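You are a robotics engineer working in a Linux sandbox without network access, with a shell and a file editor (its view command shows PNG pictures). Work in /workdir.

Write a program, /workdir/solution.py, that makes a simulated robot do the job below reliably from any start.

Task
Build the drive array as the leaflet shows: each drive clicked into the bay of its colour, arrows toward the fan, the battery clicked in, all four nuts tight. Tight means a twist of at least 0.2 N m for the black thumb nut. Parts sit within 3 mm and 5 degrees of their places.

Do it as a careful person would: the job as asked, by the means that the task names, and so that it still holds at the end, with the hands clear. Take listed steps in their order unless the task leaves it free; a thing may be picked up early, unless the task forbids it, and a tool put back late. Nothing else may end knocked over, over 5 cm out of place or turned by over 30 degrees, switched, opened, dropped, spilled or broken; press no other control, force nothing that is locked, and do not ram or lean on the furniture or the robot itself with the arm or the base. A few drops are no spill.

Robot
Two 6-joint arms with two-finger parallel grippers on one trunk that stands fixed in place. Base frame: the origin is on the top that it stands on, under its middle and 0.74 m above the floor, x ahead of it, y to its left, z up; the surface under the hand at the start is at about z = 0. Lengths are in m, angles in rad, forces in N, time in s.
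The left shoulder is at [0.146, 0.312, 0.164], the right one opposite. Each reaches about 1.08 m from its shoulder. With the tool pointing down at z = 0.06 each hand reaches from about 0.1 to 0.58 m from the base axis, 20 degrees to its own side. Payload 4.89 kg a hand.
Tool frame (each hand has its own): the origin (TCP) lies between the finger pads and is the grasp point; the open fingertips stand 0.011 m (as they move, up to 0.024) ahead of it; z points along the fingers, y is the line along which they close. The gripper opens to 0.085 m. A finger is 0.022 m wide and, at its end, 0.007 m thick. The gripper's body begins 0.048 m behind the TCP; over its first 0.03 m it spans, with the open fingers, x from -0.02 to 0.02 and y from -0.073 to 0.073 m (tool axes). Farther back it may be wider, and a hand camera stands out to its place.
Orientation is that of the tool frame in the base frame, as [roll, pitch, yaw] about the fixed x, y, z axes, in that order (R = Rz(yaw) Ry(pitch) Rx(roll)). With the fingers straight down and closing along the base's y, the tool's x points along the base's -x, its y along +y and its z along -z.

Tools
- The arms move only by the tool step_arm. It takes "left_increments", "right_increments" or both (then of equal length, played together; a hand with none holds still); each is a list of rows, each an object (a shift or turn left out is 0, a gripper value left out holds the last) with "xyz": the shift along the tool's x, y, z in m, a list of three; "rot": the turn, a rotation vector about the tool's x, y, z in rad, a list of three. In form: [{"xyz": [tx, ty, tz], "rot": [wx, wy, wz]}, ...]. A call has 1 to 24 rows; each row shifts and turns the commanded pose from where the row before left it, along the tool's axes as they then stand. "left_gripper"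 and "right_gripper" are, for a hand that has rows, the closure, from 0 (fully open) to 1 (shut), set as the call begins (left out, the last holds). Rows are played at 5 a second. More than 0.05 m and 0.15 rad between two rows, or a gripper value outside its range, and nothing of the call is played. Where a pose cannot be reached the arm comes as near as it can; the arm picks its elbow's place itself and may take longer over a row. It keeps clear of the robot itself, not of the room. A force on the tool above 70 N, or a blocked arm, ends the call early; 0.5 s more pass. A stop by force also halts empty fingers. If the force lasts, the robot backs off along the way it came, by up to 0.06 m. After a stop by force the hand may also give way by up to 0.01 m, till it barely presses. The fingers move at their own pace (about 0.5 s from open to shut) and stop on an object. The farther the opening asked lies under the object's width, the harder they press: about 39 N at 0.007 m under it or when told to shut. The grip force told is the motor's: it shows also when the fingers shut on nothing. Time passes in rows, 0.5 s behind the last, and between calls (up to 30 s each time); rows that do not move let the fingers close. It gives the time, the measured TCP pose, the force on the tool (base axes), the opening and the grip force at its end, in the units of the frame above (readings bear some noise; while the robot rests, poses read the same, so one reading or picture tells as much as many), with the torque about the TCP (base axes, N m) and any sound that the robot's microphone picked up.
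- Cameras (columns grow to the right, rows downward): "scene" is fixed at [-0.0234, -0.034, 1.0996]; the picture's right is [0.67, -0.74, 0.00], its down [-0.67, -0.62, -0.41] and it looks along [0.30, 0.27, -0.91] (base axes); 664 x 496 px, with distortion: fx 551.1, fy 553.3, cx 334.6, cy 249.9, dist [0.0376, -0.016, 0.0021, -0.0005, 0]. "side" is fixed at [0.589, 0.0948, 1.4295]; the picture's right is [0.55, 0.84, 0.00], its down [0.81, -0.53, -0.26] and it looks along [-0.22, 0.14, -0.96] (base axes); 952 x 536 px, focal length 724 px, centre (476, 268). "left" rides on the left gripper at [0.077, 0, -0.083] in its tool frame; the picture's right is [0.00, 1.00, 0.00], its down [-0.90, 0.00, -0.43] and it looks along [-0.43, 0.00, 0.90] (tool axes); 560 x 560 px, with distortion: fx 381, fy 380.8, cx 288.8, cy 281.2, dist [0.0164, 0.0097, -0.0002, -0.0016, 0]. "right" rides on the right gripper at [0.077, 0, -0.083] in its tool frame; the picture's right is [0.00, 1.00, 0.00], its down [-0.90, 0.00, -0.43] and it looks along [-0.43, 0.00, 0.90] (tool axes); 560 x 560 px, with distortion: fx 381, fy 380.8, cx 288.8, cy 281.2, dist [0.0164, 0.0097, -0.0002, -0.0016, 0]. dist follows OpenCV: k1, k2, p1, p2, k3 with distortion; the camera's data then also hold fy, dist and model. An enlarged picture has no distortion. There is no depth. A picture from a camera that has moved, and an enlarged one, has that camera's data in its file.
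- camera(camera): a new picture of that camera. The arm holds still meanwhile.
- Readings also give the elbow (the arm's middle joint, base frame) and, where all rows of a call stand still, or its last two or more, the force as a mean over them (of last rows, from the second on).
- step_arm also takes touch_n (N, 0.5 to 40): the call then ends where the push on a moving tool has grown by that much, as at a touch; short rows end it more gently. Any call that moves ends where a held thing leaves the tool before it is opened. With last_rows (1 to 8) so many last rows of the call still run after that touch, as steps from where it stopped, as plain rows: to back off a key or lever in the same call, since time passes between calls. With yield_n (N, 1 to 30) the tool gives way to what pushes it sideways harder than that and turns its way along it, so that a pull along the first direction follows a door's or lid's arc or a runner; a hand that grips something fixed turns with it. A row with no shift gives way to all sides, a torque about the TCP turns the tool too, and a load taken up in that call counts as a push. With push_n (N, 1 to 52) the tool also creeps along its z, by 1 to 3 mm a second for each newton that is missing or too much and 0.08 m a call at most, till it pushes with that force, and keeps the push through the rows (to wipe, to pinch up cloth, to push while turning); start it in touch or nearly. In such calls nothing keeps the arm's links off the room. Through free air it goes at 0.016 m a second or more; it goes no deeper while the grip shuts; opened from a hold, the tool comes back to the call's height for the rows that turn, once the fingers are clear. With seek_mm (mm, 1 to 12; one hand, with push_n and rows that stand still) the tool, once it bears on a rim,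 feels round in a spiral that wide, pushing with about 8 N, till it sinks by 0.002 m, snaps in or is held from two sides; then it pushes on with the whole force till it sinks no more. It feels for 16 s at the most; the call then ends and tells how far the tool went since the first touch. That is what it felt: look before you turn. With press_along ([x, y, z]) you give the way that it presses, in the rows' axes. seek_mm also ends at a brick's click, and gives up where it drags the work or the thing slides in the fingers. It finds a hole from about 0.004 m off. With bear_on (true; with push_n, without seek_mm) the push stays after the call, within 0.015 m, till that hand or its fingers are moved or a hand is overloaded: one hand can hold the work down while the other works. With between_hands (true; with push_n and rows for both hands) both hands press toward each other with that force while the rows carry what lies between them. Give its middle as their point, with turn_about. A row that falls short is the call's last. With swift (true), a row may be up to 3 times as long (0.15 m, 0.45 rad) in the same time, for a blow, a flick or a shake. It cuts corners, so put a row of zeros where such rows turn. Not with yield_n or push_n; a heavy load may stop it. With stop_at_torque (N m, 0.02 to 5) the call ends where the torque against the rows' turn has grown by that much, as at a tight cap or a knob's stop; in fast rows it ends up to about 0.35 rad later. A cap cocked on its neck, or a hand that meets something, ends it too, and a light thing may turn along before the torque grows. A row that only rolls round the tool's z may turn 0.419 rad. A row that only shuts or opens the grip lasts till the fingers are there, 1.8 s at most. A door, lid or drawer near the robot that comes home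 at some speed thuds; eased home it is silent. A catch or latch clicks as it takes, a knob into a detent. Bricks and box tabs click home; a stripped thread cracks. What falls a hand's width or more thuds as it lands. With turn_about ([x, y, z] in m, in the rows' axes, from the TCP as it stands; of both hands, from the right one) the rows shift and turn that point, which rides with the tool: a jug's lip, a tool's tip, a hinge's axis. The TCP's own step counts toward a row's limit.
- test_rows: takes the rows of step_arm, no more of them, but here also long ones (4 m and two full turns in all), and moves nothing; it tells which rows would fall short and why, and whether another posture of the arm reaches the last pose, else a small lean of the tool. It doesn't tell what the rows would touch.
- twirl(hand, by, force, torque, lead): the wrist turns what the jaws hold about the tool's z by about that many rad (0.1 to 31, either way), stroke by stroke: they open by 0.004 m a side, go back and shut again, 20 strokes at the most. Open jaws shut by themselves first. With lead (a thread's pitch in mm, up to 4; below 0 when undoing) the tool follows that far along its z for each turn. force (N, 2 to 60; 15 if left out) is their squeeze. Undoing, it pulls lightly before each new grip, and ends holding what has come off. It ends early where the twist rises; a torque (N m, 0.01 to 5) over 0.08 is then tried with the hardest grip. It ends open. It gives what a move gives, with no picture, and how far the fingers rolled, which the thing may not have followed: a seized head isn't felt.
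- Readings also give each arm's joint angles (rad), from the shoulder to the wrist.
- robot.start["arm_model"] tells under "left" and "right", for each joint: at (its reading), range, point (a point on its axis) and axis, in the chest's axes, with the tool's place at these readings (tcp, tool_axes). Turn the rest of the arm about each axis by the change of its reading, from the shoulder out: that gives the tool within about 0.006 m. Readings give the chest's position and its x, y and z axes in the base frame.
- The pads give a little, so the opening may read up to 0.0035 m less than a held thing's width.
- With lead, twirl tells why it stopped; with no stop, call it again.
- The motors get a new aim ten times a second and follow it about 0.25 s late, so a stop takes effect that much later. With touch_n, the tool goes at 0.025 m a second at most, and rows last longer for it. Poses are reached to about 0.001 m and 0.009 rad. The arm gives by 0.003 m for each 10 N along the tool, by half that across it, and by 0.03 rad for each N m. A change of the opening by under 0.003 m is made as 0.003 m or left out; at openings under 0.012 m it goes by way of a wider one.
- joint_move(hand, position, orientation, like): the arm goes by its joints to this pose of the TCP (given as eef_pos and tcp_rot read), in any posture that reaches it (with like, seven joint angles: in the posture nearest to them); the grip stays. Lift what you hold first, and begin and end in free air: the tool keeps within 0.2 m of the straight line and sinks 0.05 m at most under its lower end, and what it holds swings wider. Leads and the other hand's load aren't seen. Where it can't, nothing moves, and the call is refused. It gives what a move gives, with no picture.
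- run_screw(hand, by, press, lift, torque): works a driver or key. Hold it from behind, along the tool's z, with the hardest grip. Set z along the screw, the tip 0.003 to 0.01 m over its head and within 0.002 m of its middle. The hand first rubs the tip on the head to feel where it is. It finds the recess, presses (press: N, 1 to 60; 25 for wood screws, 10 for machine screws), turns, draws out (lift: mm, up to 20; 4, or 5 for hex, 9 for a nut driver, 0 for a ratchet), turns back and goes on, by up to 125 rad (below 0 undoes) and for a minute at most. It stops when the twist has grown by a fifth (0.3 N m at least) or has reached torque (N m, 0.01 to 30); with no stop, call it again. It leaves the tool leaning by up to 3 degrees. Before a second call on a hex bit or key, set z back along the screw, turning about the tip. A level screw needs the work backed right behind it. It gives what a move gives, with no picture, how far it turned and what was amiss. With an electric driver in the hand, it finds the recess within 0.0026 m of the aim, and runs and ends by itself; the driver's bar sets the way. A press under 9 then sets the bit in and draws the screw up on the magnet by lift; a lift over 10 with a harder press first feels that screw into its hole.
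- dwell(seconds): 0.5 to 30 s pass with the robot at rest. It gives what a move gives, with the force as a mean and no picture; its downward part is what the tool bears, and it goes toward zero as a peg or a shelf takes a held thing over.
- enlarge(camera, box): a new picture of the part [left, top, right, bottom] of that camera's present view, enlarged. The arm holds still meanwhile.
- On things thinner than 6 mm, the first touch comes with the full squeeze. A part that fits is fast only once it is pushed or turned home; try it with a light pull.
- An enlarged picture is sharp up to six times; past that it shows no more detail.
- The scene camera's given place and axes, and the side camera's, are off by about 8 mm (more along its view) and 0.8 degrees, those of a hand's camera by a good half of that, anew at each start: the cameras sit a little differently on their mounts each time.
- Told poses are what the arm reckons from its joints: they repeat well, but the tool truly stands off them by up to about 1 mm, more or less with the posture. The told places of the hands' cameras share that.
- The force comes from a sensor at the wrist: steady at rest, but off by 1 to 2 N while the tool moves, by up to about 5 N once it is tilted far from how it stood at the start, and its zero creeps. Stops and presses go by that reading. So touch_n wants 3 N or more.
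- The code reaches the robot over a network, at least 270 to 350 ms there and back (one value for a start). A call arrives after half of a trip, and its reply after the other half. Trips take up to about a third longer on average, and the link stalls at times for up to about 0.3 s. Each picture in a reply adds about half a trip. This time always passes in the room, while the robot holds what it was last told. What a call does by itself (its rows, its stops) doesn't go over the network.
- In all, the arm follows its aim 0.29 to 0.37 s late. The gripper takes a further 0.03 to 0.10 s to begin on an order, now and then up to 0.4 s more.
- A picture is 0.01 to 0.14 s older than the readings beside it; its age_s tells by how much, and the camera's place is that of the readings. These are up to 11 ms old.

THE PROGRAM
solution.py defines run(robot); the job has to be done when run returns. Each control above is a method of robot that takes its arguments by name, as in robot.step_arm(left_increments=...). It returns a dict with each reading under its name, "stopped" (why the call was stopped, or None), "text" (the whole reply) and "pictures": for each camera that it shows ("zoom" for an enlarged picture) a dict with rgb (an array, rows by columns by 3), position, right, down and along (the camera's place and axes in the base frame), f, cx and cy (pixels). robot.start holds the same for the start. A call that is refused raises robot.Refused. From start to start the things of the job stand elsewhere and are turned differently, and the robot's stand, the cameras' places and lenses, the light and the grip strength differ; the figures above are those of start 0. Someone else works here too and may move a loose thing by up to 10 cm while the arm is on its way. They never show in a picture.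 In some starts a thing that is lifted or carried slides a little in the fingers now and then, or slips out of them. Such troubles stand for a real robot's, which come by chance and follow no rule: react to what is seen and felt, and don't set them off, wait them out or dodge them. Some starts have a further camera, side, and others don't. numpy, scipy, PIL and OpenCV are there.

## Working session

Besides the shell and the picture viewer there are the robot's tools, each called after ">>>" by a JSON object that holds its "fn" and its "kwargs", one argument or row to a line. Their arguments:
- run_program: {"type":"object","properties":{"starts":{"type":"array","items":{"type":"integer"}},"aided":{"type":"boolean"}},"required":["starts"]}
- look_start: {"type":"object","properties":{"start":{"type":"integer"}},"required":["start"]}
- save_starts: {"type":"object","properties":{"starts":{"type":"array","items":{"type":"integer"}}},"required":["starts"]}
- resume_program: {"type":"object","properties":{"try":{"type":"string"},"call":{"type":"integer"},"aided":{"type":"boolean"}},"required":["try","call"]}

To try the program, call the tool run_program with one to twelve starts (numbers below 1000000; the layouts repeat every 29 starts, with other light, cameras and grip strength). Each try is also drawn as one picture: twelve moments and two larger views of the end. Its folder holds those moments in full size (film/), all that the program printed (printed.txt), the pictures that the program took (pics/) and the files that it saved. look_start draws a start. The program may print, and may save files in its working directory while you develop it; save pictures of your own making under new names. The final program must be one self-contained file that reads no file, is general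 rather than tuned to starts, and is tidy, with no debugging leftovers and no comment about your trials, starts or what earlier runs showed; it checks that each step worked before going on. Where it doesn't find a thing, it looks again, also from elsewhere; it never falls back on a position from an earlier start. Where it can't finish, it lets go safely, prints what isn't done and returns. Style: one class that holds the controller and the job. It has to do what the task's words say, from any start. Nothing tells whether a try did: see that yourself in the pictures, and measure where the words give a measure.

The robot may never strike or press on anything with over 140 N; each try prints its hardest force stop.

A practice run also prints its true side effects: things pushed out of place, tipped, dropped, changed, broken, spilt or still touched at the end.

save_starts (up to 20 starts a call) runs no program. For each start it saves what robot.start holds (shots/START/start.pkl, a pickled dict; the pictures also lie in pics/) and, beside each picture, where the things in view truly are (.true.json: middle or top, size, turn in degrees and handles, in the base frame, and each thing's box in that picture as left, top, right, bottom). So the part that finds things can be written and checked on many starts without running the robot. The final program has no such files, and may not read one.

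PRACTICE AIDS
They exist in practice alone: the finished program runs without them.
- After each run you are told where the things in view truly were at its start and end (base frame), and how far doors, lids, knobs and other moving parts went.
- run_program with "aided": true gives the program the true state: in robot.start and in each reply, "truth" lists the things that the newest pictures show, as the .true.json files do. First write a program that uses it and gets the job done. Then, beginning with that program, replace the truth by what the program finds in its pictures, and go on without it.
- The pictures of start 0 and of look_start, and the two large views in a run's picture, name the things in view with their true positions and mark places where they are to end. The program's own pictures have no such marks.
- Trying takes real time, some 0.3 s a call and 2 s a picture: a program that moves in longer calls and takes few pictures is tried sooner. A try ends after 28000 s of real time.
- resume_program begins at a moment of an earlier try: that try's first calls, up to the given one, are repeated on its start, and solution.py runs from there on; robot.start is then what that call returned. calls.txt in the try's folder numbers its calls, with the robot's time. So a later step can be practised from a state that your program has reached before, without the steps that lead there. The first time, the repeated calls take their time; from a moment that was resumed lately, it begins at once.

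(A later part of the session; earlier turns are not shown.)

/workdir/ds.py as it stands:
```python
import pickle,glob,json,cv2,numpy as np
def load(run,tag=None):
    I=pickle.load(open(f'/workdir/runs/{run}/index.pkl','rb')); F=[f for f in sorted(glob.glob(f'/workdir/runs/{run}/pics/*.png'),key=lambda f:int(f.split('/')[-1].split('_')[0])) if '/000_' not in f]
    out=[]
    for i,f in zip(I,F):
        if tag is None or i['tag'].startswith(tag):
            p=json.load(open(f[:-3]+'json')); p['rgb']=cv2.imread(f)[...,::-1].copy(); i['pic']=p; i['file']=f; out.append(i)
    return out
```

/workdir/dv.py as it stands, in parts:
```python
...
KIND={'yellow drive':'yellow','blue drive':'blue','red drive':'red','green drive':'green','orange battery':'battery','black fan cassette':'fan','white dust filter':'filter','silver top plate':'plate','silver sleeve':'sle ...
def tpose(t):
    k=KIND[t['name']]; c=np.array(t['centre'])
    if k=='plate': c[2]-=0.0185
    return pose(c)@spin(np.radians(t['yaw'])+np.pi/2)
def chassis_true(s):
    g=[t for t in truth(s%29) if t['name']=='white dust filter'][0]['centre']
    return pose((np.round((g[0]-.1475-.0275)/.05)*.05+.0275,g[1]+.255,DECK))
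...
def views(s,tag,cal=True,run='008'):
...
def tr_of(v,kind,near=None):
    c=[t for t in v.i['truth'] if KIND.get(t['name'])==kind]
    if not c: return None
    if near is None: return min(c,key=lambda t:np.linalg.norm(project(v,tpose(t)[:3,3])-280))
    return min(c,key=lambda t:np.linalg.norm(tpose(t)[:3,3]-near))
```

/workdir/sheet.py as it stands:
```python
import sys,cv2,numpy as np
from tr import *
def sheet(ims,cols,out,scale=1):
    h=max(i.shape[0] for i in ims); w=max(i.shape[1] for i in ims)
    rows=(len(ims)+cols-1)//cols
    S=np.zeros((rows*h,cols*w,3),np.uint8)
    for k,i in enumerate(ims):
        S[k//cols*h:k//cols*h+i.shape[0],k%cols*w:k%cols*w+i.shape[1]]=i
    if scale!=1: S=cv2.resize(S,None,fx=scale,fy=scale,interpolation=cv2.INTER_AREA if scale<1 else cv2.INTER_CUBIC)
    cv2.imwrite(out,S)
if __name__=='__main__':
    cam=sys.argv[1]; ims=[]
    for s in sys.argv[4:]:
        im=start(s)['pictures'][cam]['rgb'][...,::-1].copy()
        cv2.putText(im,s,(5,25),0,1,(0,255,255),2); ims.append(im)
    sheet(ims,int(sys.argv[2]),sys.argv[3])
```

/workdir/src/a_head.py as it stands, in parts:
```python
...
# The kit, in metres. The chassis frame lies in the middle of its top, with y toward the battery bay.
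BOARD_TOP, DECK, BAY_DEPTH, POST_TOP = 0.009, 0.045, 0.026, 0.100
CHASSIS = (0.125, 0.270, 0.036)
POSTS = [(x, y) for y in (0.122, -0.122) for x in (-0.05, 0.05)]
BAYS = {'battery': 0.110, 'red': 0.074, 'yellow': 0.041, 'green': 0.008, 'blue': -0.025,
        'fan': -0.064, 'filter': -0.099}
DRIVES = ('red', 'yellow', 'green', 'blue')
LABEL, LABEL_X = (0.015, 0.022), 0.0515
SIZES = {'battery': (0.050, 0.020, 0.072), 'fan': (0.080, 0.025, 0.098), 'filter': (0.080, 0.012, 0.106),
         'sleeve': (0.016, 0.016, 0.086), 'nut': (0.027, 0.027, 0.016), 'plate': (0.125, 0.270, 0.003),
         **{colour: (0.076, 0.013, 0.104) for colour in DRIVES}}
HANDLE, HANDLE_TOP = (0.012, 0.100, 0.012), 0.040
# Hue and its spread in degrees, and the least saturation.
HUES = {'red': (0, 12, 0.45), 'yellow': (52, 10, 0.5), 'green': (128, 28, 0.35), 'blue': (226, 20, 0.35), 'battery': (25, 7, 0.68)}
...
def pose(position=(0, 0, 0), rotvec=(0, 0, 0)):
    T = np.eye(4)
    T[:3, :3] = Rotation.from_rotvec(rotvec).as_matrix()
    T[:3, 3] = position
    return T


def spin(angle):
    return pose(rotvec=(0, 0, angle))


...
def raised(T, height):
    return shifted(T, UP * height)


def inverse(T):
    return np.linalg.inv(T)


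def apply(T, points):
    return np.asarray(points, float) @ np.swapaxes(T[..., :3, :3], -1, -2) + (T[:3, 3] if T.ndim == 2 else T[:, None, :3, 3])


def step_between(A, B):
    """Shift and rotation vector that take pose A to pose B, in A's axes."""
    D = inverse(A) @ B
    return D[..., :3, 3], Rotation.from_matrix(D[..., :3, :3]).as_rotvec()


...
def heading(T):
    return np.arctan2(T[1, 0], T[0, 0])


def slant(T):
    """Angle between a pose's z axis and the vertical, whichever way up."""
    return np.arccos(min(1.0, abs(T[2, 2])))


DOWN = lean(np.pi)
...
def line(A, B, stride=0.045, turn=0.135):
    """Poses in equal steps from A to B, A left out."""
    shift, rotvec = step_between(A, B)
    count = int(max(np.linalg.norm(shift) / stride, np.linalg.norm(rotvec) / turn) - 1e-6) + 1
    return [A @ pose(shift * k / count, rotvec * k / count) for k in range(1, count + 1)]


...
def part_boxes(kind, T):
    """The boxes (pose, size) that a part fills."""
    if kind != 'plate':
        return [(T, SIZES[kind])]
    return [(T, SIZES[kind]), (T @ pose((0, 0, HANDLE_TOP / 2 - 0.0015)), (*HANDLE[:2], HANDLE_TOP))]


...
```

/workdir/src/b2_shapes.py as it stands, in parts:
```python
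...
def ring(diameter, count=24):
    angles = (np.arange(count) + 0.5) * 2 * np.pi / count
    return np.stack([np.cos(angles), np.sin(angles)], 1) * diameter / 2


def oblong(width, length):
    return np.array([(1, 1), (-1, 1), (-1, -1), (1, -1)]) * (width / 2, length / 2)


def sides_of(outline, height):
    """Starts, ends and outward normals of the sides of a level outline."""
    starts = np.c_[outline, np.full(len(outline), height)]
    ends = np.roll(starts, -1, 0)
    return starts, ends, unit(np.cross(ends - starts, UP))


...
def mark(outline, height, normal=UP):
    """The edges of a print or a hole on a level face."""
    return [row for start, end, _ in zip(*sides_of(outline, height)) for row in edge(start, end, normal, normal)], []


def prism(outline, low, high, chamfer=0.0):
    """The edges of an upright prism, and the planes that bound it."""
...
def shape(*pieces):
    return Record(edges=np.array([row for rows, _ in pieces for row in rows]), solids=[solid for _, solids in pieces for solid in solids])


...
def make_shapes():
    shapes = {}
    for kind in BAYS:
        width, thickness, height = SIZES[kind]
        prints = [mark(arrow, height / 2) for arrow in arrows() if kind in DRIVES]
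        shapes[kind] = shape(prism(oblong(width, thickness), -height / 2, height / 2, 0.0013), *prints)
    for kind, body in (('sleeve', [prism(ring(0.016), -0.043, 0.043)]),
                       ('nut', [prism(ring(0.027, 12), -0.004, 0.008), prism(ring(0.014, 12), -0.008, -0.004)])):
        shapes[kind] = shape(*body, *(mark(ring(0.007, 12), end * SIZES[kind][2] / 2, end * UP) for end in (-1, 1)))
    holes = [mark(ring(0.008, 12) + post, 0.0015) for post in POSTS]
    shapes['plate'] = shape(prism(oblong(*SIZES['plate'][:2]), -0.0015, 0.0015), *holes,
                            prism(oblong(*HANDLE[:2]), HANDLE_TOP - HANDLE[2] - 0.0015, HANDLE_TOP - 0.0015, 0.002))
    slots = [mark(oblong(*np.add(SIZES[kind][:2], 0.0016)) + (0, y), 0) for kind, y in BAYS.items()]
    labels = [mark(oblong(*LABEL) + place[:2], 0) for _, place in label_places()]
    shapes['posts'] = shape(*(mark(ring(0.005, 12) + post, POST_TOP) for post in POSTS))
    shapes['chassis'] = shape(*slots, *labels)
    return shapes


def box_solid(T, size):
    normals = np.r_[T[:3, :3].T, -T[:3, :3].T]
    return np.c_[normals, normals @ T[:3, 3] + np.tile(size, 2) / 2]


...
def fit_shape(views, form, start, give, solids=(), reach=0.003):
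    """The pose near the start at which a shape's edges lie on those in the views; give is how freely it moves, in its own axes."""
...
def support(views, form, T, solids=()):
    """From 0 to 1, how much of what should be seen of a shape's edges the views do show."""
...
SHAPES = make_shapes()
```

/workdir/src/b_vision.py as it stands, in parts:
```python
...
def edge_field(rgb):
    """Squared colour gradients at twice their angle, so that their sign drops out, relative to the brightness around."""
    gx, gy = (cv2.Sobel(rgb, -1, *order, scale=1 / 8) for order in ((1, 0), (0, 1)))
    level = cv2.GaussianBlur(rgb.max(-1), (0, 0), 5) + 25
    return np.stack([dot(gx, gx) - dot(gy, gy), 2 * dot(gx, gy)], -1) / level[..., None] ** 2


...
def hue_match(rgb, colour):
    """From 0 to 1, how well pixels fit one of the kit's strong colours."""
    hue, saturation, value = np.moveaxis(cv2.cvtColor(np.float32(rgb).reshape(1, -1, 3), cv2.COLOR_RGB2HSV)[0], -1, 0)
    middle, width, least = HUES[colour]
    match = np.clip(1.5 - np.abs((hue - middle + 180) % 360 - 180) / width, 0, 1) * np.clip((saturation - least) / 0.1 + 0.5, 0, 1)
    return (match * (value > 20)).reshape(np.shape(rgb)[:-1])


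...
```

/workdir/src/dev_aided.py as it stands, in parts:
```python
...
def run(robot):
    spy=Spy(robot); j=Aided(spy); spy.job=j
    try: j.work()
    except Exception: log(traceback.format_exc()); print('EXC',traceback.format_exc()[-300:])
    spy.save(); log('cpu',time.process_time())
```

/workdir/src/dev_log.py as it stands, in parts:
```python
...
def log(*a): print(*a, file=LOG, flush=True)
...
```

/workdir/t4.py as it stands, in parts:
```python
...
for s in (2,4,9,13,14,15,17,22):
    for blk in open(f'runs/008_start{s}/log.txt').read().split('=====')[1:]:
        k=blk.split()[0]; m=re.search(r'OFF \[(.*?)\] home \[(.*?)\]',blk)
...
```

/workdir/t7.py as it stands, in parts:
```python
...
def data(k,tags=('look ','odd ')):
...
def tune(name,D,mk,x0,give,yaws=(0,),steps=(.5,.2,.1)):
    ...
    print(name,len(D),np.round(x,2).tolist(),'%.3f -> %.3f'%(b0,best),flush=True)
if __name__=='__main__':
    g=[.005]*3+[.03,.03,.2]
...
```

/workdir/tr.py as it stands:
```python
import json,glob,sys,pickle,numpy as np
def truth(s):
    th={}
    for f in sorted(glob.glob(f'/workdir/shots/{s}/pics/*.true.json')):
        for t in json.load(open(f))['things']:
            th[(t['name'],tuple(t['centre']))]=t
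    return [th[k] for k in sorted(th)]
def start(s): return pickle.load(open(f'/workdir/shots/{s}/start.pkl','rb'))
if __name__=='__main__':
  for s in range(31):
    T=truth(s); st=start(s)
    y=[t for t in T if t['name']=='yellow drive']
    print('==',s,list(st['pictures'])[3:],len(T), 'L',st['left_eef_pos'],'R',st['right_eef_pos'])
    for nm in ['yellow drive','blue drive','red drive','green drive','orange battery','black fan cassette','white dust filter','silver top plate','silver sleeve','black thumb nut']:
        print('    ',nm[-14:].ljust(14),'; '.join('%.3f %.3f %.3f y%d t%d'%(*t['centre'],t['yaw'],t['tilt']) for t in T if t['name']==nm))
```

```bash
cd /workdir && sed -n '/===== plate/,/===== nut/p' runs/008_start9/log.txt | cut -c1-170; for k in battery yellow fan filter sleeve plate nut; do echo -n "$k: "; for s in 2 4 9 14 15 17 22; do grep -B1 "pic grasp $k" runs/008_start$s/log.txt | grep -o ' g[0-9.]*' | head -1 | tr -d '\n'; done; echo; done; sed -n '/===== nut/,$p' runs/008_start14/log.txt | head -32 | cut -c1-330
```

```text
===== plate [378.0 90.0 10.5] 0
316 step R 531s [277.7 -31.7 178.7] [-0.0 -0.2 -90.2] F [-0.4 0.2 -0.3] M [-40 -130 -10] g85.0 c=0.0 
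317 step R 534s [313.1 186.6 200.4] [17.4 -31.5 -90.6] F [-1.4 -0.5 -1.0] M [50 -150 100] g85.0  
318 pic look plate
319 step R 537s [377.8 72.7 232.9] [0.2 0.2 -90.1] F [-0.1 0.4 -0.1] M [-120 0 -10] g85.0  
320 pic look plate
321 step R 539s [378.1 89.5 93.5] [-0.1 -0.2 -90.1] F [-0.3 0.5 -0.0] M [0 -90 0] g36.3 c=0.58 
322 step R 542s [378.3 89.7 52.9] [-0.1 -0.2 -90.1] F [-0.1 0.5 0.7] M [-70 -30 10] g36.3 touch_n=6 
323 step R 544s [378.2 89.5 53.1] [-0.1 -0.2 -90.1] F [-0.7 -0.7 0.8] M [330 -150 70] g16.0 c=1.0 
324 pic grasp plate
INHAND grasp plate [-0.1 0.0 0.0] -90.0 0
325 step R 546s [377.8 89.5 82.9] [-0.1 -0.2 -90.1] F [-0.7 -0.3 -3.5] M [20 -40 -20] g16.0  
326 pic lift plate
INHAND lift plate [0.3 0.0 0.2] -90.0 0
OFF [0.5 1.4 0.0] home [228.0 90.8 175.1]
327 step R 550s [228.0 91.6 195.4] [-0.1 -0.2 -90.1] F [0.1 0.1 -3.7] M [0 -20 10] g16.0  
328 pic over plate
INHAND over plate [0.1 -0.1 -0.3] -90.0 0
329 pic foot plate
330 step R 554s [228.2 92.0 189.9] [-0.1 -0.1 -90.1] F [-0.2 0.5 -3.3] M [-40 -50 20] g16.0 touch_n=4 stopped in row 6 (right hand): TOUCH
331 step R 555s [228.2 92.0 190.0] [-0.1 -0.1 -90.1] F [-0.1 0.1 -2.7] M [80 -60 10] g16.0  
332 step R 557s [228.6 90.9 188.8] [-0.1 -0.3 -90.0] F [0.1 -1.6 -2.6] M [-60 -70 60] g16.0  
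333 step R 566s [228.0 88.8 174.8] [0.4 0.4 -90.3] F [-0.6 -1.6 3.3] M [-60 40 30] g16.0 push_n=9 seek_mm=4 press_along=[-0. -0.  1.] the right tool went since the first 
SEEK [0.5 -0.6 -0.3]
334 pic sought plate
INHAND sought plate [-0.3 0.3 0.3] -90.0 0
335 step R 568s [228.0 88.9 174.7] [0.4 0.5 -90.3] F [-0.9 -0.6 3.0] M [80 20 30] g16.0 touch_n=6 stopped in row 3 (right hand): TOUCH
DOWN [0.0 -1.9 -0.4]
336 pic in plate
INHAND in plate [-0.3 0.1 0.4] -90.0 0
337 step R 570s [227.9 88.9 174.7] [0.4 0.5 -90.3] F [-0.4 0.3 -0.4] M [0 -50 -10] g24.6 c=0.72 
338 step R 571s [228.0 88.6 219.9] [0.4 0.5 -90.3] F [-0.7 -0.0 0.1] M [-70 -70 -10] g24.6  
339 pic done plate
===== nut [98.0 -223.0 8.0] 0
battery:  g20.1 g20.1 g19.9 g20.1 g19.8 g20.0 g20.1
yellow:  g12.9 g13.3 g12.9 g13.3 g12.8 g13.2 g12.9
fan:  g25.2 g25.0 g24.8 g25.0 g24.8 g24.9
filter:  g12.0 g11.9 g12.1 g12.1 g12.2 g12.0 g12.0
sleeve:  g15.9 g16.0 g16.0 g16.1 g16.0 g16.0 g15.9
plate:  g15.9 g16.0 g16.0 g16.1 g16.0 g16.0 g15.9
nut:  g27.2 g26.1 g27.3 g25.0 g27.2 g26.1
===== nut [119.0 -64.0 8.0] 0
367 step L 668s [278.4 189.9 222.7] [0.1 0.2 89.9] F [0.1 -0.0 -0.2] M [0 -10 -10] g85.3 c=0.0 
368 step L 671s [108.0 -77.3 126.2] [-0.2 0.3 55.1] F [-0.8 -0.8 -0.0] M [30 -40 -10] g85.3  
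369 pic look nut
370 step L 674s [118.6 -63.4 68.1] [0.2 0.2 55.1] F [-0.2 -0.3 -0.1] M [10 -110 10] g38.7 c=0.54 
371 step L 675s [118.3 -65.0 67.3] [0.2 0.2 55.1] F [-0.4 -0.4 0.0] M [30 -60 20] g38.7  
372 step L 677s [119.4 -63.8 67.2] [0.2 0.2 55.1] F [-0.6 0.0 -0.1] M [0 -100 10] g38.7  
373 step L 680s [119.5 -64.2 27.3] [0.2 0.2 55.1] F [-0.4 -0.1 0.4] M [20 -50 -10] g38.7 touch_n=6 
374 step L 682s [119.5 -64.3 27.4] [0.2 0.2 55.1] F [-0.4 -0.0 0.6] M [10 -70 0] g27.3 c=1.0 
375 pic grasp nut
SLID grasp nut [0.6 -0.7 0.0] -35.0 3
376 step L 684s [119.6 -63.9 56.7] [0.2 0.2 55.1] F [-0.7 0.4 -0.1] M [-10 -100 -20] g27.3  
377 pic lift nut
SLID lift nut [0.5 -1.1 0.7] -35.0 3
OFF [1.1 -2.2 0.0] home [228.6 309.8 161.4]
378 step L 690s [230.6 309.9 177.0] [0.3 0.1 134.9] F [-0.2 0.2 -0.2] M [-40 -90 -10] g26.4  
379 step L 692s [228.8 310.0 177.6] [-0.2 0.2 134.9] F [-0.2 0.0 0.0] M [20 0 -10] g26.4  
380 pic over nut
INHAND over nut [0.1 -0.0 0.8] 31.0 1
381 pic foot nut
382 step L 694s [228.4 309.6 172.4] [-0.2 0.2 134.9] F [-0.3 -0.1 1.0] M [20 -80 0] g26.4 touch_n=4 stopped in row 6 (left hand): TOUCH
383 step L 696s [228.4 309.6 172.4] [-0.2 0.2 134.9] F [-0.3 -0.2 0.8] M [-20 -80 10] g26.4  
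384 step L 698s [228.4 309.6 172.4] [-0.3 0.1 134.9] F [-0.8 -0.2 3.1] M [60 -50 0] g26.4  
385 step L 705s [227.3 312.3 167.5] [0.1 0.0 135.0] F [-0.1 0.4 7.5] M [20 -40 -10] g26.0 push_n=9 seek_mm=4 press_along=[ 0.   -0.01  1.  ] the left tool went since the first touch: [-0.0012, 0.0025, -0.0048] | stopped in row 3 (left hand): it sank and bears again, or is held from two sides; the commanded pose is now the measur
SEEK [-0.2 0.3 6.1]
386 pic sought nut
INHAND sought nut [0.7 -0.3 0.9] 29.0 0
387 step L 707s [227.3 312.3 167.5] [0.1 -0.1 135.0] F [0.4 0.2 0.9] M [0 0 0] g26.0 touch_n=6 stopped in row 2 (left hand): TOUCH
DOWN [-1.3 2.5 6.1]
388 pic in nut
INHAND in nut [0.8 -0.3 0.9] 28.0 0
389 twir L 736s [227.2 311.9 166.7] [-0.8 0.4 -150.4] F [-0.1 -0.1 -0.4] M [50 -20 10] g39.1 by=5 lead=1.0 torque=0.3 fingers rolled: 4.992 | strokes: 4
```

```bash
cd /workdir && cat > t8.py <<'E'
from t7 import *
g=[.005]*3+[.03,.03,.2]
D=data('plate')[:6]
for s in (2,4,9,14,15,17):
    V=views(s,'grasp plate')+views(s,'over plate')
    D+=[([v],tpose(tr_of(v,'plate'))) for v in V[:1]]
for x0 in ([124.5,270,8,16,110,26.5,38.5,3],[124.5,270,8,13,108,24.5,38.5,2]):
  tune('plate',D,lambda x:shape(prism(oblong(x[0],x[1]),-.0015,.0015),*[mark(ring(x[2],12)+p,.0015) for p in POSTS],prism(oblong(x[3],x[4]),x[5],x[6],x[7])),x0,g,steps=(1,.4))
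E
python t8.py
```

```text
plate 12 [124.5, 269.6, 8.0, 15.0, 108.0, 30.9, 38.5, 3.0] 0.596 -> 0.732
plate 12 [124.5, 269.6, 8.0, 13.0, 109.0, 26.9, 37.1, 1.6] 0.594 -> 0.618
```

```bash
cd /workdir && python - <<'E'
p='/workdir/src/b2_shapes.py'; s=open(p).read()
s=s.replace("HANDLE_TOP - 0.0015, 0.002))","HANDLE_TOP - 0.0015, 0.0032))").replace("ring(0.005, 12) + post","ring(0.0043, 12) + post").replace("ring(0.014, 12)","ring(0.0144, 12)")
open(p,'w').write(s)
p='/workdir/src/a_head.py'; s=open(p).read()
s=s.replace("(0.012, 0.100, 0.012), 0.040","(0.016, 0.108, 0.009), 0.040").replace("0.026, 0.100","0.026, 0.101").replace("LABEL, LABEL_X = (0.015, 0.022)","LABEL, LABEL_X = (0.0153, 0.0223)")
open(p,'w').write(s)
E
cat > t8.py <<'E'
from t7 import *
rng=np.random.default_rng(0)
for k in ('battery','yellow','blue','red','green','fan','filter','sleeve','plate','nut'):
    E=[];S=[];Q=[]
    for V,T0 in data(k):
        R=[]
        for _ in range(3):
            T1=T0@pose(rng.normal(0,.0012,3),(0,0,rng.normal(0,.03)))
            T=max((fit_shape(V,SHAPES[k],T1@spin(a),[.004]*3+[.015,.015,.2]) for a in ((0,.17,.34) if k=='nut' else (0,))),key=lambda T:support(V,SHAPES[k],T))
            R.append(np.r_[step_between(T0,T)[0]*1000,np.degrees(step_between(T0,T)[1])])
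        R=np.array(R); E.append(R[0]); Q.append(np.ptp(R[:,:3],axis=0).max()); S.append(support(V,SHAPES[k],T))
    E=np.array(E)
    print(k.ljust(8),len(E),'mean',E.mean(0),'sd',E.std(0),'max',np.abs(E).max(0),'spread %.1f'%max(Q),'sup %.2f %.2f'%(min(S),np.median(S)))
E
python t8.py
```

```text
battery  8 mean [-0.4  0.1 -1.1  0.1  0.1 -0.4] sd [0.4 0.3 0.4 0.1 0.1 0.5] max [0.8 0.5 1.6 0.3 0.3 1.1] spread 0.1 sup 0.84 0.87
yellow   12 mean [ 0.1  0.1 -0.4 -0.1 -0.2 -0.1] sd [0.5 0.5 0.5 0.3 0.1 0.3] max [0.8 1.1 1.3 0.6 0.4 0.6] spread 0.1 sup 0.77 0.83
blue     12 mean [ 0.1  0.2 -0.4 -0.  -0.1 -0.1] sd [0.6 0.5 0.5 0.4 0.2 0.3] max [0.9 1.3 1.5 0.6 0.4 0.5] spread 0.5 sup 0.82 0.87
red      11 mean [ 0.1 -0.  -0.3 -0.2 -0.1 -0.2] sd [0.5 0.6 0.6 0.4 0.2 0.3] max [1.1 1.3 1.2 0.7 0.5 0.8] spread 0.3 sup 0.83 0.87
green    12 mean [ 0.3  0.3 -0.3  0.2 -0.1 -0.1] sd [0.6 0.5 0.5 0.2 0.2 0.3] max [1.3 1.2 1.2 0.5 0.4 0.7] spread 0.1 sup 0.81 0.87
fan      11 mean [ 0.5  0.2 -1.  -0.   0.1 -0.1] sd [0.7 0.3 0.5 0.1 0.1 0.3] max [1.6 0.7 1.9 0.3 0.3 0.5] spread 0.2 sup 0.77 0.83
filter   12 mean [ 0.3 -0.1 -0.7 -0.4 -0.1 -0.4] sd [0.6 0.5 0.6 0.1 0.1 0.2] max [1.7 1.2 1.7 0.7 0.3 0.9] spread 0.1 sup 0.79 0.82
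sleeve   48 mean [ 0.2  0.2 -0.3 -0.   0.1  0.1] sd [0.7 0.5 0.5 0.1 0.1 2.1] max [2.1 1.  1.6 0.4 0.3 5.6] spread 0.1 sup 0.79 0.85
plate    12 mean [-0.   0.1  0.3 -0.   0.1 -0. ] sd [0.6 0.5 0.5 0.1 0.2 0.5] max [1.2 0.9 1.1 0.3 0.6 1.2] spread 2.3 sup 0.72 0.80
nut      35 mean [ 0.1  0.  -0.2 -0.   0.  14.3] sd [0.7 0.5 0.6 0.1 0.1 2.6] max [ 1.4  1.   1.9  0.3  0.2 16. ] spread 0.1 sup 0.78 0.89
```

```bash
cd /workdir && cat > src/b3_search.py <<'E'


# ---------------------------------------------------------------- searching the table for parts

def likeness(rgb, kind):
    """From 0 to 1, how well pixels fit a part's colour."""
    if kind in HUES:
        return hue_match(rgb, kind)
    return np.clip((0.4 - np.ptp(rgb, axis=-1) / (rgb.max(-1) + 30)) / 0.2, 0, 1)


def from_above(views, area, height):
    """The views laid onto a level plane over the area (corner, corner), each with the mask of what it covers."""
    grid = np.array([[CELL, 0, area[0][0]], [0, CELL, area[0][1]], [0, 0, height], [0, 0, 1]])
    extent = ((area[1] - area[0]) / CELL).astype(int).tolist()
    for view in views:
        lens = np.array([[view.f, 0, view.centre[0]], [0, view.f, view.centre[1]], [0, 0, 1]])
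        warp = lens @ (inverse(view.camera) @ grid)[:3]
        rgb, clear = (cv2.warpPerspective(image, warp, extent, flags=cv2.INTER_LINEAR | cv2.WARP_INVERSE_MAP)
                      for image in (view.rgb, view.clear.astype(np.float32)))
        yield rgb, cv2.erode(np.uint8(clear > 0.99), np.ones((3, 3))).astype(np.float32)


def stamp(outline, yaw):
    """A kernel for an outline's edges at twice their angle, and one for its inside."""
    starts, ends, normals = (apply(spin(yaw), rows)[:, :2] for rows in sides_of(outline / CELL, 0))
    half = int(np.abs(starts).max()) + 2
    kernel = np.zeros((3, 2 * half + 1, 2 * half + 1), np.float32)
    corners = np.round((np.array([starts, ends]) + half) * 16).astype(np.int32)
    for start, end, (x, y) in zip(*corners.tolist(), normals):
        weight = 1 / len(outline) / max(np.abs(np.subtract(end, start)).max() / 16, 1)
        for layer, value in zip(kernel, (x * x - y * y, 2 * x * y)):
            cv2.line(layer, start, end, float(value * weight), shift=4)
    cv2.fillConvexPoly(kernel[2], corners[0], 1, shift=4)
    kernel[2] /= kernel[2].sum()
    return kernel


def peaks(score, area, apart, count):
    """The highest separate peaks of a map over the area, as (score, row and column, place)."""
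    tops = np.argwhere((score == ndimage.maximum_filter(score, int(apart / CELL) * 2 + 1)) & (score > 0.02))
    return sorted(((score[tuple(top)], tuple(top), area[0] + top[::-1] * CELL) for top in tops), key=lambda peak: -peak[0])[:count]


def outline_guesses(views, area, kind, stance, floor, count):
    """Poses at which the top of a part, resting so on a floor of that height, matches the views: (score, pose)."""
    width, length, height = np.abs(stance[:3, :3] @ SIZES[kind])
    round_top = kind == 'sleeve' and slant(stance) < 0.1
    edges = colour = cover = 0
    for rgb, seen in from_above(views, area, floor + height):
        field = edge_field(rgb)
        edges += field * (seen / (np.linalg.norm(field, axis=-1) + 4 * FAINT ** 2))[..., None]
        colour, cover = colour + likeness(rgb, kind) * seen, cover + seen
    layers = [cv2.GaussianBlur(layer / (cover + 0.7), (0, 0), max(width, length, 0.06) / 0.08) for layer in (edges[..., 0], edges[..., 1], colour)]
    yaws = [0] if round_top else np.arange(36) * np.pi / 36
    scores = []
    for yaw in yaws:
        along, across, inside = (cv2.filter2D(layer, -1, kernel, borderType=cv2.BORDER_CONSTANT)
                                 for layer, kernel in zip(layers, stamp(ring(width, 12) if round_top else oblong(width, length), yaw)))
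        scores.append((along + across) * (0.1 + inside))
    best = np.argmax(scores, 0)
    return [(score, pose((*place, floor + height / 2)) @ spin(yaws[best[top]]) @ stance)
            for score, top, place in peaks(np.max(scores, 0), area, 0.015, count)]


def dark_spots(views, area, count):
    """Places where most views show a nut-sized dark spot on lighter ground: (score, pose)."""
    darkness = cover = 0
    for rgb, seen in from_above(views, area, 0.015):
        light = np.log(cv2.GaussianBlur(rgb.max(-1), (0, 0), 0.003 / CELL) + 10)
        around = np.array([np.roll(light, shift, (0, 1)) for shift in np.round(ring(0.046, 12) / CELL).astype(int)])
        seen = cv2.erode(seen, np.ones((15, 15)))
        darkness, cover = darkness + np.clip(np.percentile(around, 20, axis=0) - light, -0.2, 0.8) * likeness(rgb, 'nut') * seen, cover + seen
    return [(score, pose((*place, 0.012))) for score, _, place in peaks(cv2.GaussianBlur(darkness / (cover + 0.7), (0, 0), 2), area, 0.016, count)]


CELL = 0.0015
E
cat > t9.py <<'E'
from dv import *
def alltruth(s):
    T={}
    for v in ds.load(f'008_start{s}',('first','cal','survey')):
        if v['tag']=='cal' and v['hand']=='left': continue
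        for t in v['truth']:
            if t['name'] in KIND and not any(t['name']==k[0] and np.linalg.norm(np.subtract(t['centre'],k[1]))<0.004 for k in T): T[(t['name'],tuple(t['centre']))]=t
    return list(T.values())
def area_of(s): c=chassis_true(s)[:2,3]; return np.array([c+(-.32,-.52),c+(.3,.42)])
if __name__=='__main__':
  for s in map(int,sys.argv[1:]):
    V=views(s,'survey'); A=area_of(s); TT=alltruth(s); out=[]; t0=time.time()
    for k in ('battery','yellow','blue','red','green','fan','filter','sleeve','plate','nut'):
        n=4 if k in('sleeve','nut') else 1
        G=dark_spots(V,A,10) if k=='nut' else sorted([g for f in (0,.009) for g in outline_guesses(V,A,k,np.eye(4),f,n+2)],key=lambda g:-g[0])
        tp=np.array([tpose(t)[:3,3] for t in TT if KIND[t['name']]==k])
        d=np.array([[np.linalg.norm(g[1][:2,3]-p[:2]) for p in tp] for g in G])
        good=[(G[np.argmax(d[:,j]<.009)][0] if d[:,j].min()<.009 else -1) for j in range(len(tp))]
        bad=[g[0] for g,dd in zip(G,d) if dd.min()>.02]
        out.append('%s %s/%s'%(k[:3],','.join('%d'%(100*g) for g in good),','.join('%d'%(100*b) for b in bad[:3 if k=='nut' else 1])))
    print(s,' | '.join(out),'%.0fs'%(time.time()-t0),flush=True)
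E
python t9.py 0 2 4 5 9 10 > v/o1.txt & python t9.py 13 14 15 17 21 22; wait; cat v/o1.txt
```

```text
13 bat 41/16 | yel 42/6 | blu 36/6 | red 33/16 | gre 31/14 | fan 52/29 | fil 53/42 | sle 72,69,65,71/27 | pla 40/32 | nut 68,33,42,58/62,58,49 39s
14 bat 44/16 | yel 47/7 | blu 26/5 | red 36/7 | gre 33/13 | fan 50/27 | fil 54/38 | sle 70,69,69,64/21 | pla 36/30 | nut 52,40,53,66/59,58,53 39s
15 bat 48/14 | yel 41/6 | blu 35/6 | red 34/7 | gre 32/12 | fan 48/30 | fil 49/36 | sle 69,71,68,67/25 | pla 38/33 | nut 53,53,-100,67/62,59,55 40s
17 bat 36/13 | yel 37/5 | blu 31/5 | red 31/7 | gre 29/17 | fan 46/28 | fil 48/36 | sle 57,57,55,57/26 | pla 35/31 | nut 53,54,63,60/58,52,48 41s
21 bat 39/15 | yel 45/8 | blu 36/6 | red 31/5 | gre 34/13 | fan 39/31 | fil 51/29 | sle 72,71,65,69/23 | pla 37/28 | nut 50,48,55,40/63,56,50 40s
22 bat 53/14 | yel 42/7 | blu 33/5 | red 32/5 | gre 30/14 | fan 48/27 | fil 50/40 | sle 58,58,56,58/24 | pla 39/31 | nut 67,53,51,47/62,53,51 40s
0 bat 56/14 | yel 44/10 | blu 32/5 | red 34/5 | gre 34/16 | fan 49/28 | fil 51/40 | sle 71,71,68,63/22 | pla 35/27 | nut 51,64,54,66/58,56,54 40s
2 bat 44/15 | yel 43/7 | blu 29/6 | red 31/6 | gre 29/14 | fan 55/27 | fil 56/43 | sle 75,73,72,73/33 | pla 37/32 | nut 54,46,56,48/61,57,54 38s
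4 bat 42/15 | yel 35/7 | blu 22/5 | red 28/6 | gre 28/14 | fan -100/28 | fil 44/30 | sle 59,58,51,57/27 | pla 39/30 | nut 46,61,53,51/61,49,34 40s
5 bat 47/14 | yel 46/9 | blu 36/6 | red 33/5 | gre 33/14 | fan 48/31 | fil 47/39 | sle 74,65,70,66/25 | pla 35/28 | nut 51,37,59,-100/63,52,49 40s
9 bat 43/13 | yel 43/6 | blu 28/5 | red 34/5 | gre 31/16 | fan 48/29 | fil 56/43 | sle 71,68,70,75/25 | pla 38/32 | nut 28,58,47,45/61,57,52 41s
10 bat 37/16 | yel 49/10 | blu 36/5 | red 30/6 | gre 33/14 | fan 48/31 | fil 46/39 | sle 69,66,70,67/21 | pla 37/28 | nut 59,42,46,45/59,56,38 39s
```

```bash
cd /workdir && cat > t8.py <<'E'
from t9 import *
import cProfile,pstats
ims=[]
for s in (5,15):
    V=views(s,'survey'); A=area_of(s); TT=alltruth(s)
    L=list(from_above(V,A,0.015)); im=sum(r*m[...,None] for r,m in L)/(sum(m for r,m in L)[...,None]+1e-6)
    im=cv2.resize(im[...,::-1].astype(np.uint8),None,fx=1.5,fy=1.5)
    for sc,T in dark_spots(V,A,14):
        q=((T[:2,3]-A[0])/CELL*1.5).astype(int).tolist(); cv2.circle(im,q,18,(0,255,0),1); cv2.putText(im,'%d'%(sc*100),(q[0]+18,q[1]),0,.45,(0,255,0))
    for t in TT:
        if 'nut' in t['name']: cv2.circle(im,((np.array(t['centre'][:2])-A[0])/CELL*1.5).astype(int).tolist(),21,(0,0,255),1); print(s,t['centre'],t['tilt'])
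    ims.append(im)
sheet(ims,2,'v/a.png')
cProfile.run("outline_guesses(V,A,'red',np.eye(4),.009,3)",'/tmp/p'); pstats.Stats('/tmp/p').sort_stats('tottime').print_stats(7)
E
python t8.py | cut -c1-140 | grep -v '^$'
```

```text
5 [0.119, 0.105, 0.008] 0
5 [0.252, -0.091, 0.017] 0
5 [0.337, -0.117, 0.01] 16
5 [0.15, -0.097, 0.008] 0
15 [0.327, -0.175, 0.017] 0
15 [0.394, -0.182, 0.017] 0
15 [0.104, -0.094, 0.008] 0
15 [0.13, -0.092, 0.015] 135
Thu Dec 24 05:39:55 2026    /tmp/p
         9873 function calls in 2.622 seconds
   Ordered by: internal time
   List reduced from 149 to 7 due to restriction <7>
   ncalls  tottime  percall  cumtime  percall filename:lineno(function)
      108    1.770    0.016    1.770    0.016 {filter2D}
      303    0.355    0.001    0.355    0.001 {method 'reduce' of 'numpy.ufunc' objects}
        1    0.082    0.082    0.082    0.082 {method 'argmax' of 'numpy.ndarray' objects}
       20    0.076    0.004    0.076    0.004 {warpPerspective}
       10    0.061    0.006    0.074    0.007 <string>:51(hue_match)
        1    0.060    0.060    2.622    2.622 <string>:45(outline_guesses)
       13    0.036    0.003    0.036    0.003 {GaussianBlur}
```

View /workdir/v/a.png

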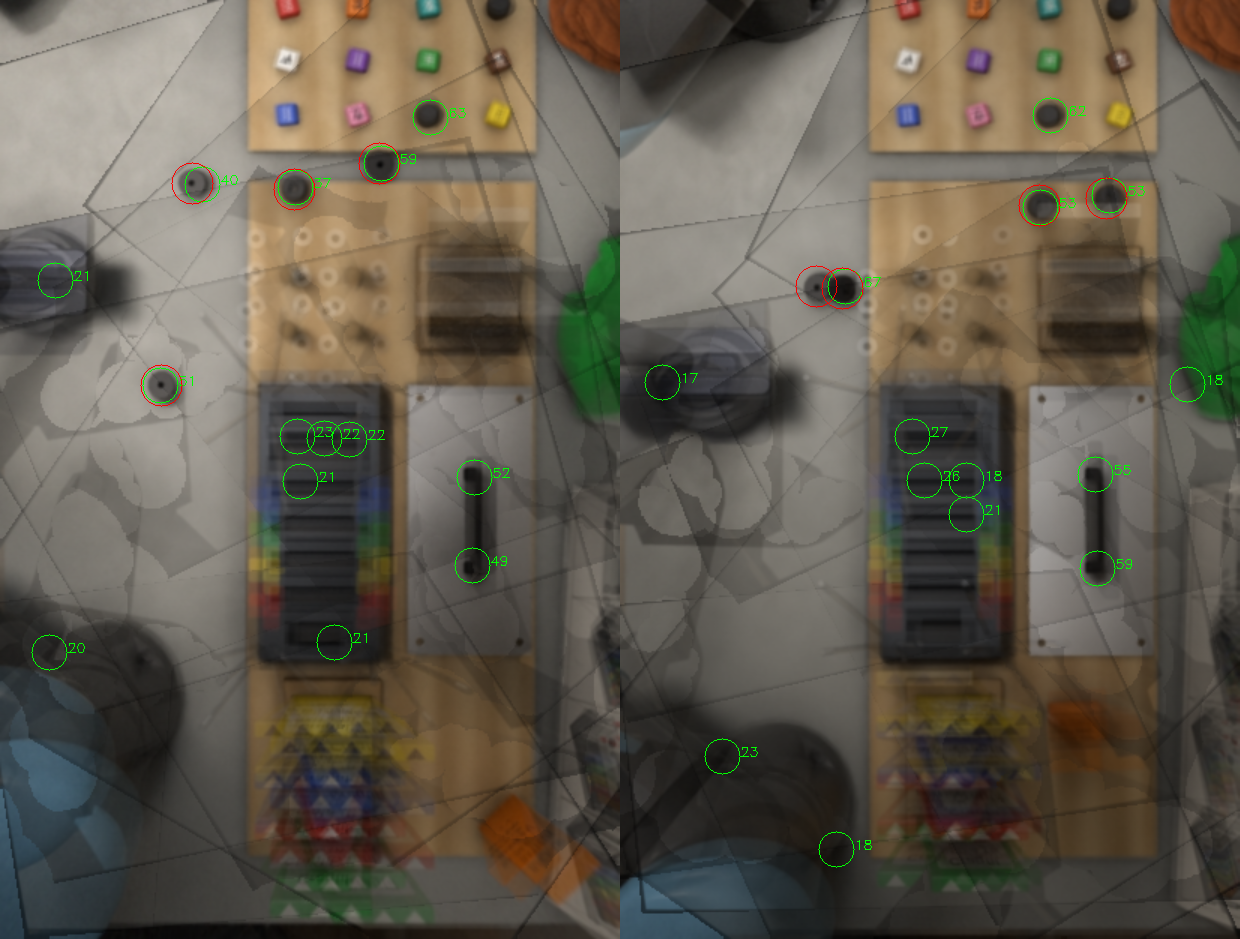

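```bash
cd /workdir && cat > t10.py <<'E'
from t9 import *
import re
def best_fit(V,form,starts,give,solids=(),reach=.003):
    return max(((support(V,form,T,solids),T) for T in (fit_shape(V,form,S,give,solids,reach) for S in starts)),key=lambda r:r[0])
def solids_of(v,skip,C):
    o=[box_solid(*b) for t in v.i['truth'] if t['name'] in KIND and t is not skip and t['tilt']<3 for b in part_boxes(KIND[t['name']],tpose(t))]
    return o+[box_solid(C@pose((x,y,POST_TOP/2-.002)),(.006,.006,POST_TOP-.004)) for x,y in POSTS]
if __name__=='__main__':
 for k in sys.argv[1:]:
  print(k)
  for s in (2,4,9,13,14,15,17,22):
    O=views(s,'over '+k); F=views(s,'foot '+k); I=views(s,'in '+k); offs=re.findall(r'OFF \[(\S+) (\S+) .*\n(?:.*\n){1,4}?\d+ pic over '+k,open(f'runs/008_start{s}/log.txt').read())
    for o,f,i,off in list(zip(O,F,I,offs))[:2]:
        line=''
        for V in ([o],[o,f],[i]):
            v=V[0]; t=tr_of(v,k,v.i['tool'][:3,3]); 
            if t is None: line+=' unseen'; continue
            T0=tpose(t); C0=chassis_true(s); sol=solids_of(v,t,C0)
            if k=='nut': T0=T0@spin(np.pi/12)
            if k=='sleeve': T0[:3,:3]=(v.i['tool']@DOWN)[:3,:3]
            sp,T=best_fit(V,SHAPES[k],[raised(T0,d) for d in (0,-.004,-.008)],[.002,.002,.004,.01,.02,.01],sol+[box_solid(C0@pose((0,0,-.018)),CHASSIS)],.002)
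            sc,C=best_fit(V,SHAPES['chassis'],[C0],[.002,.002,.0007,.004,.004,.02],sol+[box_solid(*b) for b in part_boxes(k,T)],.002)
            R=inverse(C)@T; foot=apply(R,(0,0,-SIZES[k][2]/2))
            home=np.array([0,BAYS.get(k,0),0.]) if k not in('sleeve','nut') else np.r_[np.sign(foot[:2])*POSTS[1],0]
            line+=' | %.2f %.2f d%s foot%s y%.1f t%.1f'%(sp,sc,(T[:3,3]-T0[:3,3])*1000,(foot-home)*1000,(np.degrees(heading(R))+15)%30-15,np.degrees(slant(R)))
        print(s,off,line)
E
python t10.py battery yellow fan filter
```

```text
battery
2 ('0.0', '0.0')  | 0.77 0.86 d[-0.4 -0.2 -0. ] foot[-0.9 -0.2  6.8] y0.1 t0.2 | 0.85 0.86 d[-0.4 -0.3  0. ] foot[-0.8 -0.2  6.9] y0.1 t0.2 | 0.67 0.88 d[-0.3 -0.1  0.6] foot[ -0.9   0.  -25.7] y-0.2 t0.1
4 ('-0.1', '-0.9')  | 0.76 0.90 d[-1.  -0.4 -0. ] foot[-0.1 -0.6  5.8] y0.1 t0.2 | 0.85 0.90 d[-1.  -0.4  0.1] foot[-0.2 -0.6  5.8] y0.1 t0.2 | 0.73 0.88 d[ 0.4 -1.3 -1.1] foot[  1.4  -0.2 -27.2] y0.1 t0.5
9 ('-2.4', '0.9')  | 0.78 0.90 d[0.4 0.4 0.2] foot[-3.2  0.9  4.8] y-0.1 t0.0 | 0.85 0.90 d[0.3 0.4 0.4] foot[-3.2  0.9  5. ] y-0.2 t0.1 | 0.75 0.89 d[-0.1  1.2  0.8] foot[ -0.4   0.6 -25.5] y-0.2 t0.1
14 ('3.2', '0.1')  | 0.79 0.91 d[-1.1 -0.5  0.5] foot[ 2.9 -0.6  5. ] y-0.2 t0.7 | 0.87 0.92 d[-0.9 -0.6  0.4] foot[ 3.  -0.6  4.8] y-0.2 t0.6 | 0.72 0.90 d[-0.4  0.5  0.5] foot[  0.4   0.5 -26.2] y-0.3 t0.2
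15 ('1.4', '-0.6')  | 0.82 0.90 d[0.1 0.1 0.2] foot[ 0.6 -1.   5.9] y0.1 t0.1 | 0.88 0.90 d[0.1 0.1 0.3] foot[ 0.7 -1.1  5.9] y0.1 t0.1 | 0.71 0.89 d[ 0.7 -0.   0.5] foot[  0.4   0.1 -26.1] y-0.1 t0.1
17 ('-0.9', '-0.7')  | 0.80 0.89 d[ 0.4  0.7 -0.1] foot[-2.  -1.3  6.5] y0.4 t0.1 | 0.87 0.88 d[ 0.5  0.7 -0.2] foot[-2.  -1.3  6.4] y0.3 t0.2 | 0.71 0.89 d[ 0.6 -0.2 -1.1] foot[  0.7  -0.3 -26.5] y0.3 t0.3
22 ('-0.1', '0.1')  | 0.79 0.91 d[-0.9  0.5 -0.4] foot[-0.4 -0.1  6.2] y-0.2 t0.4 | 0.86 0.91 d[-0.8  0.5 -0.5] foot[-0.3 -0.2  6. ] y-0.2 t0.5 | 0.73 0.90 d[ 0.7  0.6 -1.6] foot[  1.3  -0.  -27.2] y-0.1 t0.5
yellow
2 ('0.5', '2.1')  | 0.84 0.87 d[-0.3 -0.1 -0.2] foot[-0.7  1.8  5.9] y-0.1 t0.2 | 0.89 0.89 d[-0.4 -0.  -0.2] foot[-0.7  1.9  5.9] y-0.1 t0.2 | 0.82 0.87 d[1.1 0.1 0.3] foot[  0.7   0.1 -26. ] y-0.1 t0.2
4 ('-0.4', '0.6')  | 0.86 0.89 d[-0.3 -0.1  0.5] foot[-0.7  0.4  6.3] y0.2 t0.2 | 0.89 0.90 d[-0.3 -0.1  0.5] foot[-0.7  0.4  6.2] y0.1 t0.2 | 0.83 0.88 d[ 0.2 -0.4 -0. ] foot[  1.3   0.2 -26.3] y0.3 t0.5
9 ('1.0', '2.6')  | 0.88 0.89 d[-0.1  1.   0.7] foot[-0.7  2.   5.3] y-0.0 t0.5 | 0.91 0.90 d[-0.2  1.1  0.7] foot[-0.8  2.1  5.4] y-0.0 t0.5 | 0.86 0.89 d[0.8 0.9 0.7] foot[  1.   -0.3 -26. ] y-0.1 t0.5
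13 ('0.0', '0.0')  | 0.85 0.91 d[-0.1  0.1  1.5] foot[-0.2  0.5  5.7] y0.2 t0.2 | 0.89 0.93 d[-0.2  0.2  1.5] foot[-0.2  0.6  5.7] y0.1 t0.1 | 0.86 0.90 d[ 0.1 -0.6  1.3] foot[  0.4  -0.2 -25.6] y-0.0 t0.4
14 ('-0.0', '0.0')  | 0.86 0.91 d[-1.1 -0.7  0.7] foot[-1.2  0.5  0.2] y-0.3 t0.2 | 0.90 0.91 d[-1.2 -0.7  0.8] foot[-1.3  0.6  0.3] y-0.3 t0.1 | 0.84 0.90 d[-0.1  0.2  0.5] foot[  1.1  -0.1 -26.2] y-0.2 t0.5
15 ('1.7', '0.9')  | 0.88 0.91 d[0.1 0.4 1. ] foot[0.8 1.2 6.3] y-0.0 t0.1 | 0.91 0.93 d[0.1 0.4 1. ] foot[0.8 1.3 6.2] y-0.0 t0.1 | 0.87 0.89 d[1.3 0.4 0.8] foot[  0.9  -0.2 -26. ] y0.0 t0.3
17 ('0.0', '0.0')  | 0.86 0.89 d[ 0.1  0.3 -0.3] foot[-0.3 -0.1  6.4] y0.3 t0.2 | 0.90 0.90 d[ 0.1  0.3 -0.3] foot[-0.3 -0.   6.4] y0.3 t0.2 | 0.85 0.88 d[ 0.4  0.4 -0.4] foot[  0.2   0.1 -25.7] y0.4 t0.3
22 ('-1.7', '0.1')  | 0.87 0.87 d[ 0.4  0.6 -0.3] foot[-2.5 -0.1  6. ] y-0.0 t0.3 | 0.90 0.87 d[ 0.3  0.6 -0.3] foot[-2.6 -0.1  6. ] y-0.0 t0.4 | 0.86 0.90 d[ 0.5  0.5 -0.7] foot[  1.2  -0.2 -26.5] y-0.9 t0.6
fan
2 ('-1.3', '-0.3')  | 0.81 0.87 d[ 0.3  0.1 -0.3] foot[-2.8  0.   6.6] y0.0 t0.4 | 0.86 0.89 d[ 0.4  0.1 -0.4] foot[-2.9  0.2  6.5] y0.1 t0.5 | 0.72 0.87 d[-0.   0.5  0.1] foot[  0.4   0.1 -25.8] y0.0 t0.4
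9 ('-0.3', '-0.9')  | 0.76 0.90 d[ 0.6  0.5 -0. ] foot[-0.6 -1.7  5.4] y-0.0 t0.1 | 0.80 0.92 d[-0.1  0.5  0.4] foot[-2.3 -1.6  5.7] y0.0 t1.0 | 0.80 0.90 d[1.1 1.3 0.5] foot[  0.6  -0.1 -26.2] y0.9 t0.3
13 ('2.2', '-0.3')  | 0.82 0.88 d[-0.3 -0.3  0.2] foot[1.1 0.3 5.6] y0.1 t0.2 | 0.88 0.90 d[-0.3 -0.2  0.2] foot[1.1 0.5 5.5] y0.1 t0.3 | 0.79 0.88 d[-0.  -0.3  0.8] foot[  0.7   0.2 -25.9] y1.2 t0.1
14 ('-1.0', '-0.4')  | 0.78 0.84 d[-0.2  0.5 -1.1] foot[-2.5 -0.3  5.6] y-0.1 t0.7 | 0.84 0.87 d[-0.4  0.5 -0.9] foot[-2.6 -0.2  5.7] y0.0 t0.5 | 0.79 0.86 d[-0.7  0.9 -0.6] foot[  0.6   0.1 -26.1] y0.1 t0.2
15 ('1.6', '-3.4')  | 0.83 0.88 d[ 0.5 -0.1  0.5] foot[ 1.6 -2.4  6.2] y0.2 t0.6 | 0.89 0.90 d[ 0.6 -0.1  0.5] foot[ 1.5 -2.2  6.2] y0.2 t0.7 | 0.75 0.87 d[ 0.7 -0.1  0.7] foot[  0.4   0.2 -25.8] y0.3 t0.2
17 ('-1.3', '-0.3')  | 0.77 0.88 d[-0.5  0.3 -0.3] foot[-2.5  0.1  6.4] y0.1 t0.8 | 0.84 0.90 d[-0.4  0.3 -0.4] foot[-2.5  0.2  6.3] y0.1 t1.0 | 0.80 0.86 d[ 0.1  0.6 -1.1] foot[ -0.   -0.5 -26.4] y0.1 t0.2
22 ('0.0', '0.0')  | 0.75 0.90 d[-0.2  0.8  0. ] foot[-0.1  0.4  6.5] y-0.3 t0.3 | 0.82 0.91 d[-0.1  0.8 -0. ] foot[-0.1  0.5  6.3] y-0.2 t0.3 | 0.78 0.87 d[-0.   0.3 -0.3] foot[  0.4  -0.1 -25.9] y-0.2 t0.3
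filter
2 ('-0.0', '0.0')  | 0.81 0.84 d[0.2 0.3 0.3] foot[-0.8  0.2  6.1] y0.1 t0.4 | 0.87 0.86 d[0.2 0.3 0.3] foot[-0.7  0.3  6. ] y0.2 t0.4 | 0.79 0.82 d[ 0.3 -0.3 -0.2] foot[  0.9   0.6 -26.6] y0.2 t0.7
4 ('0.0', '0.0')  | 0.83 0.87 d[-0.8 -0.7 -0.1] foot[-0.7 -0.2  5.6] y0.4 t0.2 | 0.89 0.90 d[-0.9 -0.7 -0. ] foot[-0.7 -0.1  5.6] y0.4 t0.2 | 0.79 0.84 d[-0.5 -0.6  0. ] foot[  1.1  -0.1 -26.3] y0.5 t0.6
9 ('0.0', '-0.4')  | 0.82 0.87 d[-0.1  0.8  0.6] foot[-0.1 -1.5  5.2] y-0.1 t0.1 | 0.88 0.88 d[-0.2  0.9  0.7] foot[-0.2 -1.4  5.3] y-0.0 t0.0 | 0.78 0.83 d[ 1.1  0.5 -0.1] foot[  1.6  -1.1 -26.3] y0.2 t0.6
13 ('0.4', '-0.5')  | 0.83 0.84 d[-0.4 -1.   1.2] foot[-0.7 -0.7  5.6] y0.3 t0.3 | 0.89 0.86 d[-0.5 -1.   1.2] foot[-0.6 -0.5  5.5] y0.4 t0.3 | 0.79 0.84 d[ 0.9 -1.   0.4] foot[  1.4  -0.5 -26.1] y0.5 t0.9
14 ('-1.2', '2.0')  | 0.81 0.82 d[-0.2  0.1 -0.4] foot[-1.3  1.4  4.4] y0.1 t0.4 | 0.86 0.84 d[-0.5  0.2 -0.2] foot[-1.5  1.6  4.6] y0.1 t0.3 | 0.75 0.83 d[-0.2  0.6 -0.8] foot[  2.    0.3 -27. ] y-0.5 t0.7
15 ('-0.0', '1.8')  | 0.84 0.83 d[0.6 0.5 0.9] foot[-0.   0.5  5.3] y0.2 t0.3 | 0.89 0.86 d[0.5 0.5 0.9] foot[-0.1  0.6  5.3] y0.2 t0.3 | 0.82 0.83 d[0.6 0.3 0.1] foot[  1.6   0.4 -26.4] y0.4 t0.7
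17 ('-0.0', '0.0')  | 0.78 0.81 d[-0.1  0.8 -1.1] foot[0.1 0.9 5. ] y0.5 t0.3 | 0.85 0.84 d[-0.2  0.8 -1.1] foot[0.  0.9 5. ] y0.5 t0.3 | 0.77 0.78 d[ 0.7  0.7 -1.5] foot[  1.6   0.9 -27.3] y0.8 t0.7
22 ('-0.0', '0.0')  | 0.79 0.80 d[-0.3  0.3 -0. ] foot[0.4 0.2 6. ] y0.2 t0.2 | 0.85 0.82 d[-0.4  0.3  0. ] foot[0.3 0.2 6. ] y0.2 t0.2 | 0.80 0.82 d[ 0.9  0.4 -1.3] foot[  2.2   0.5 -27.1] y0.3 t0.8
```

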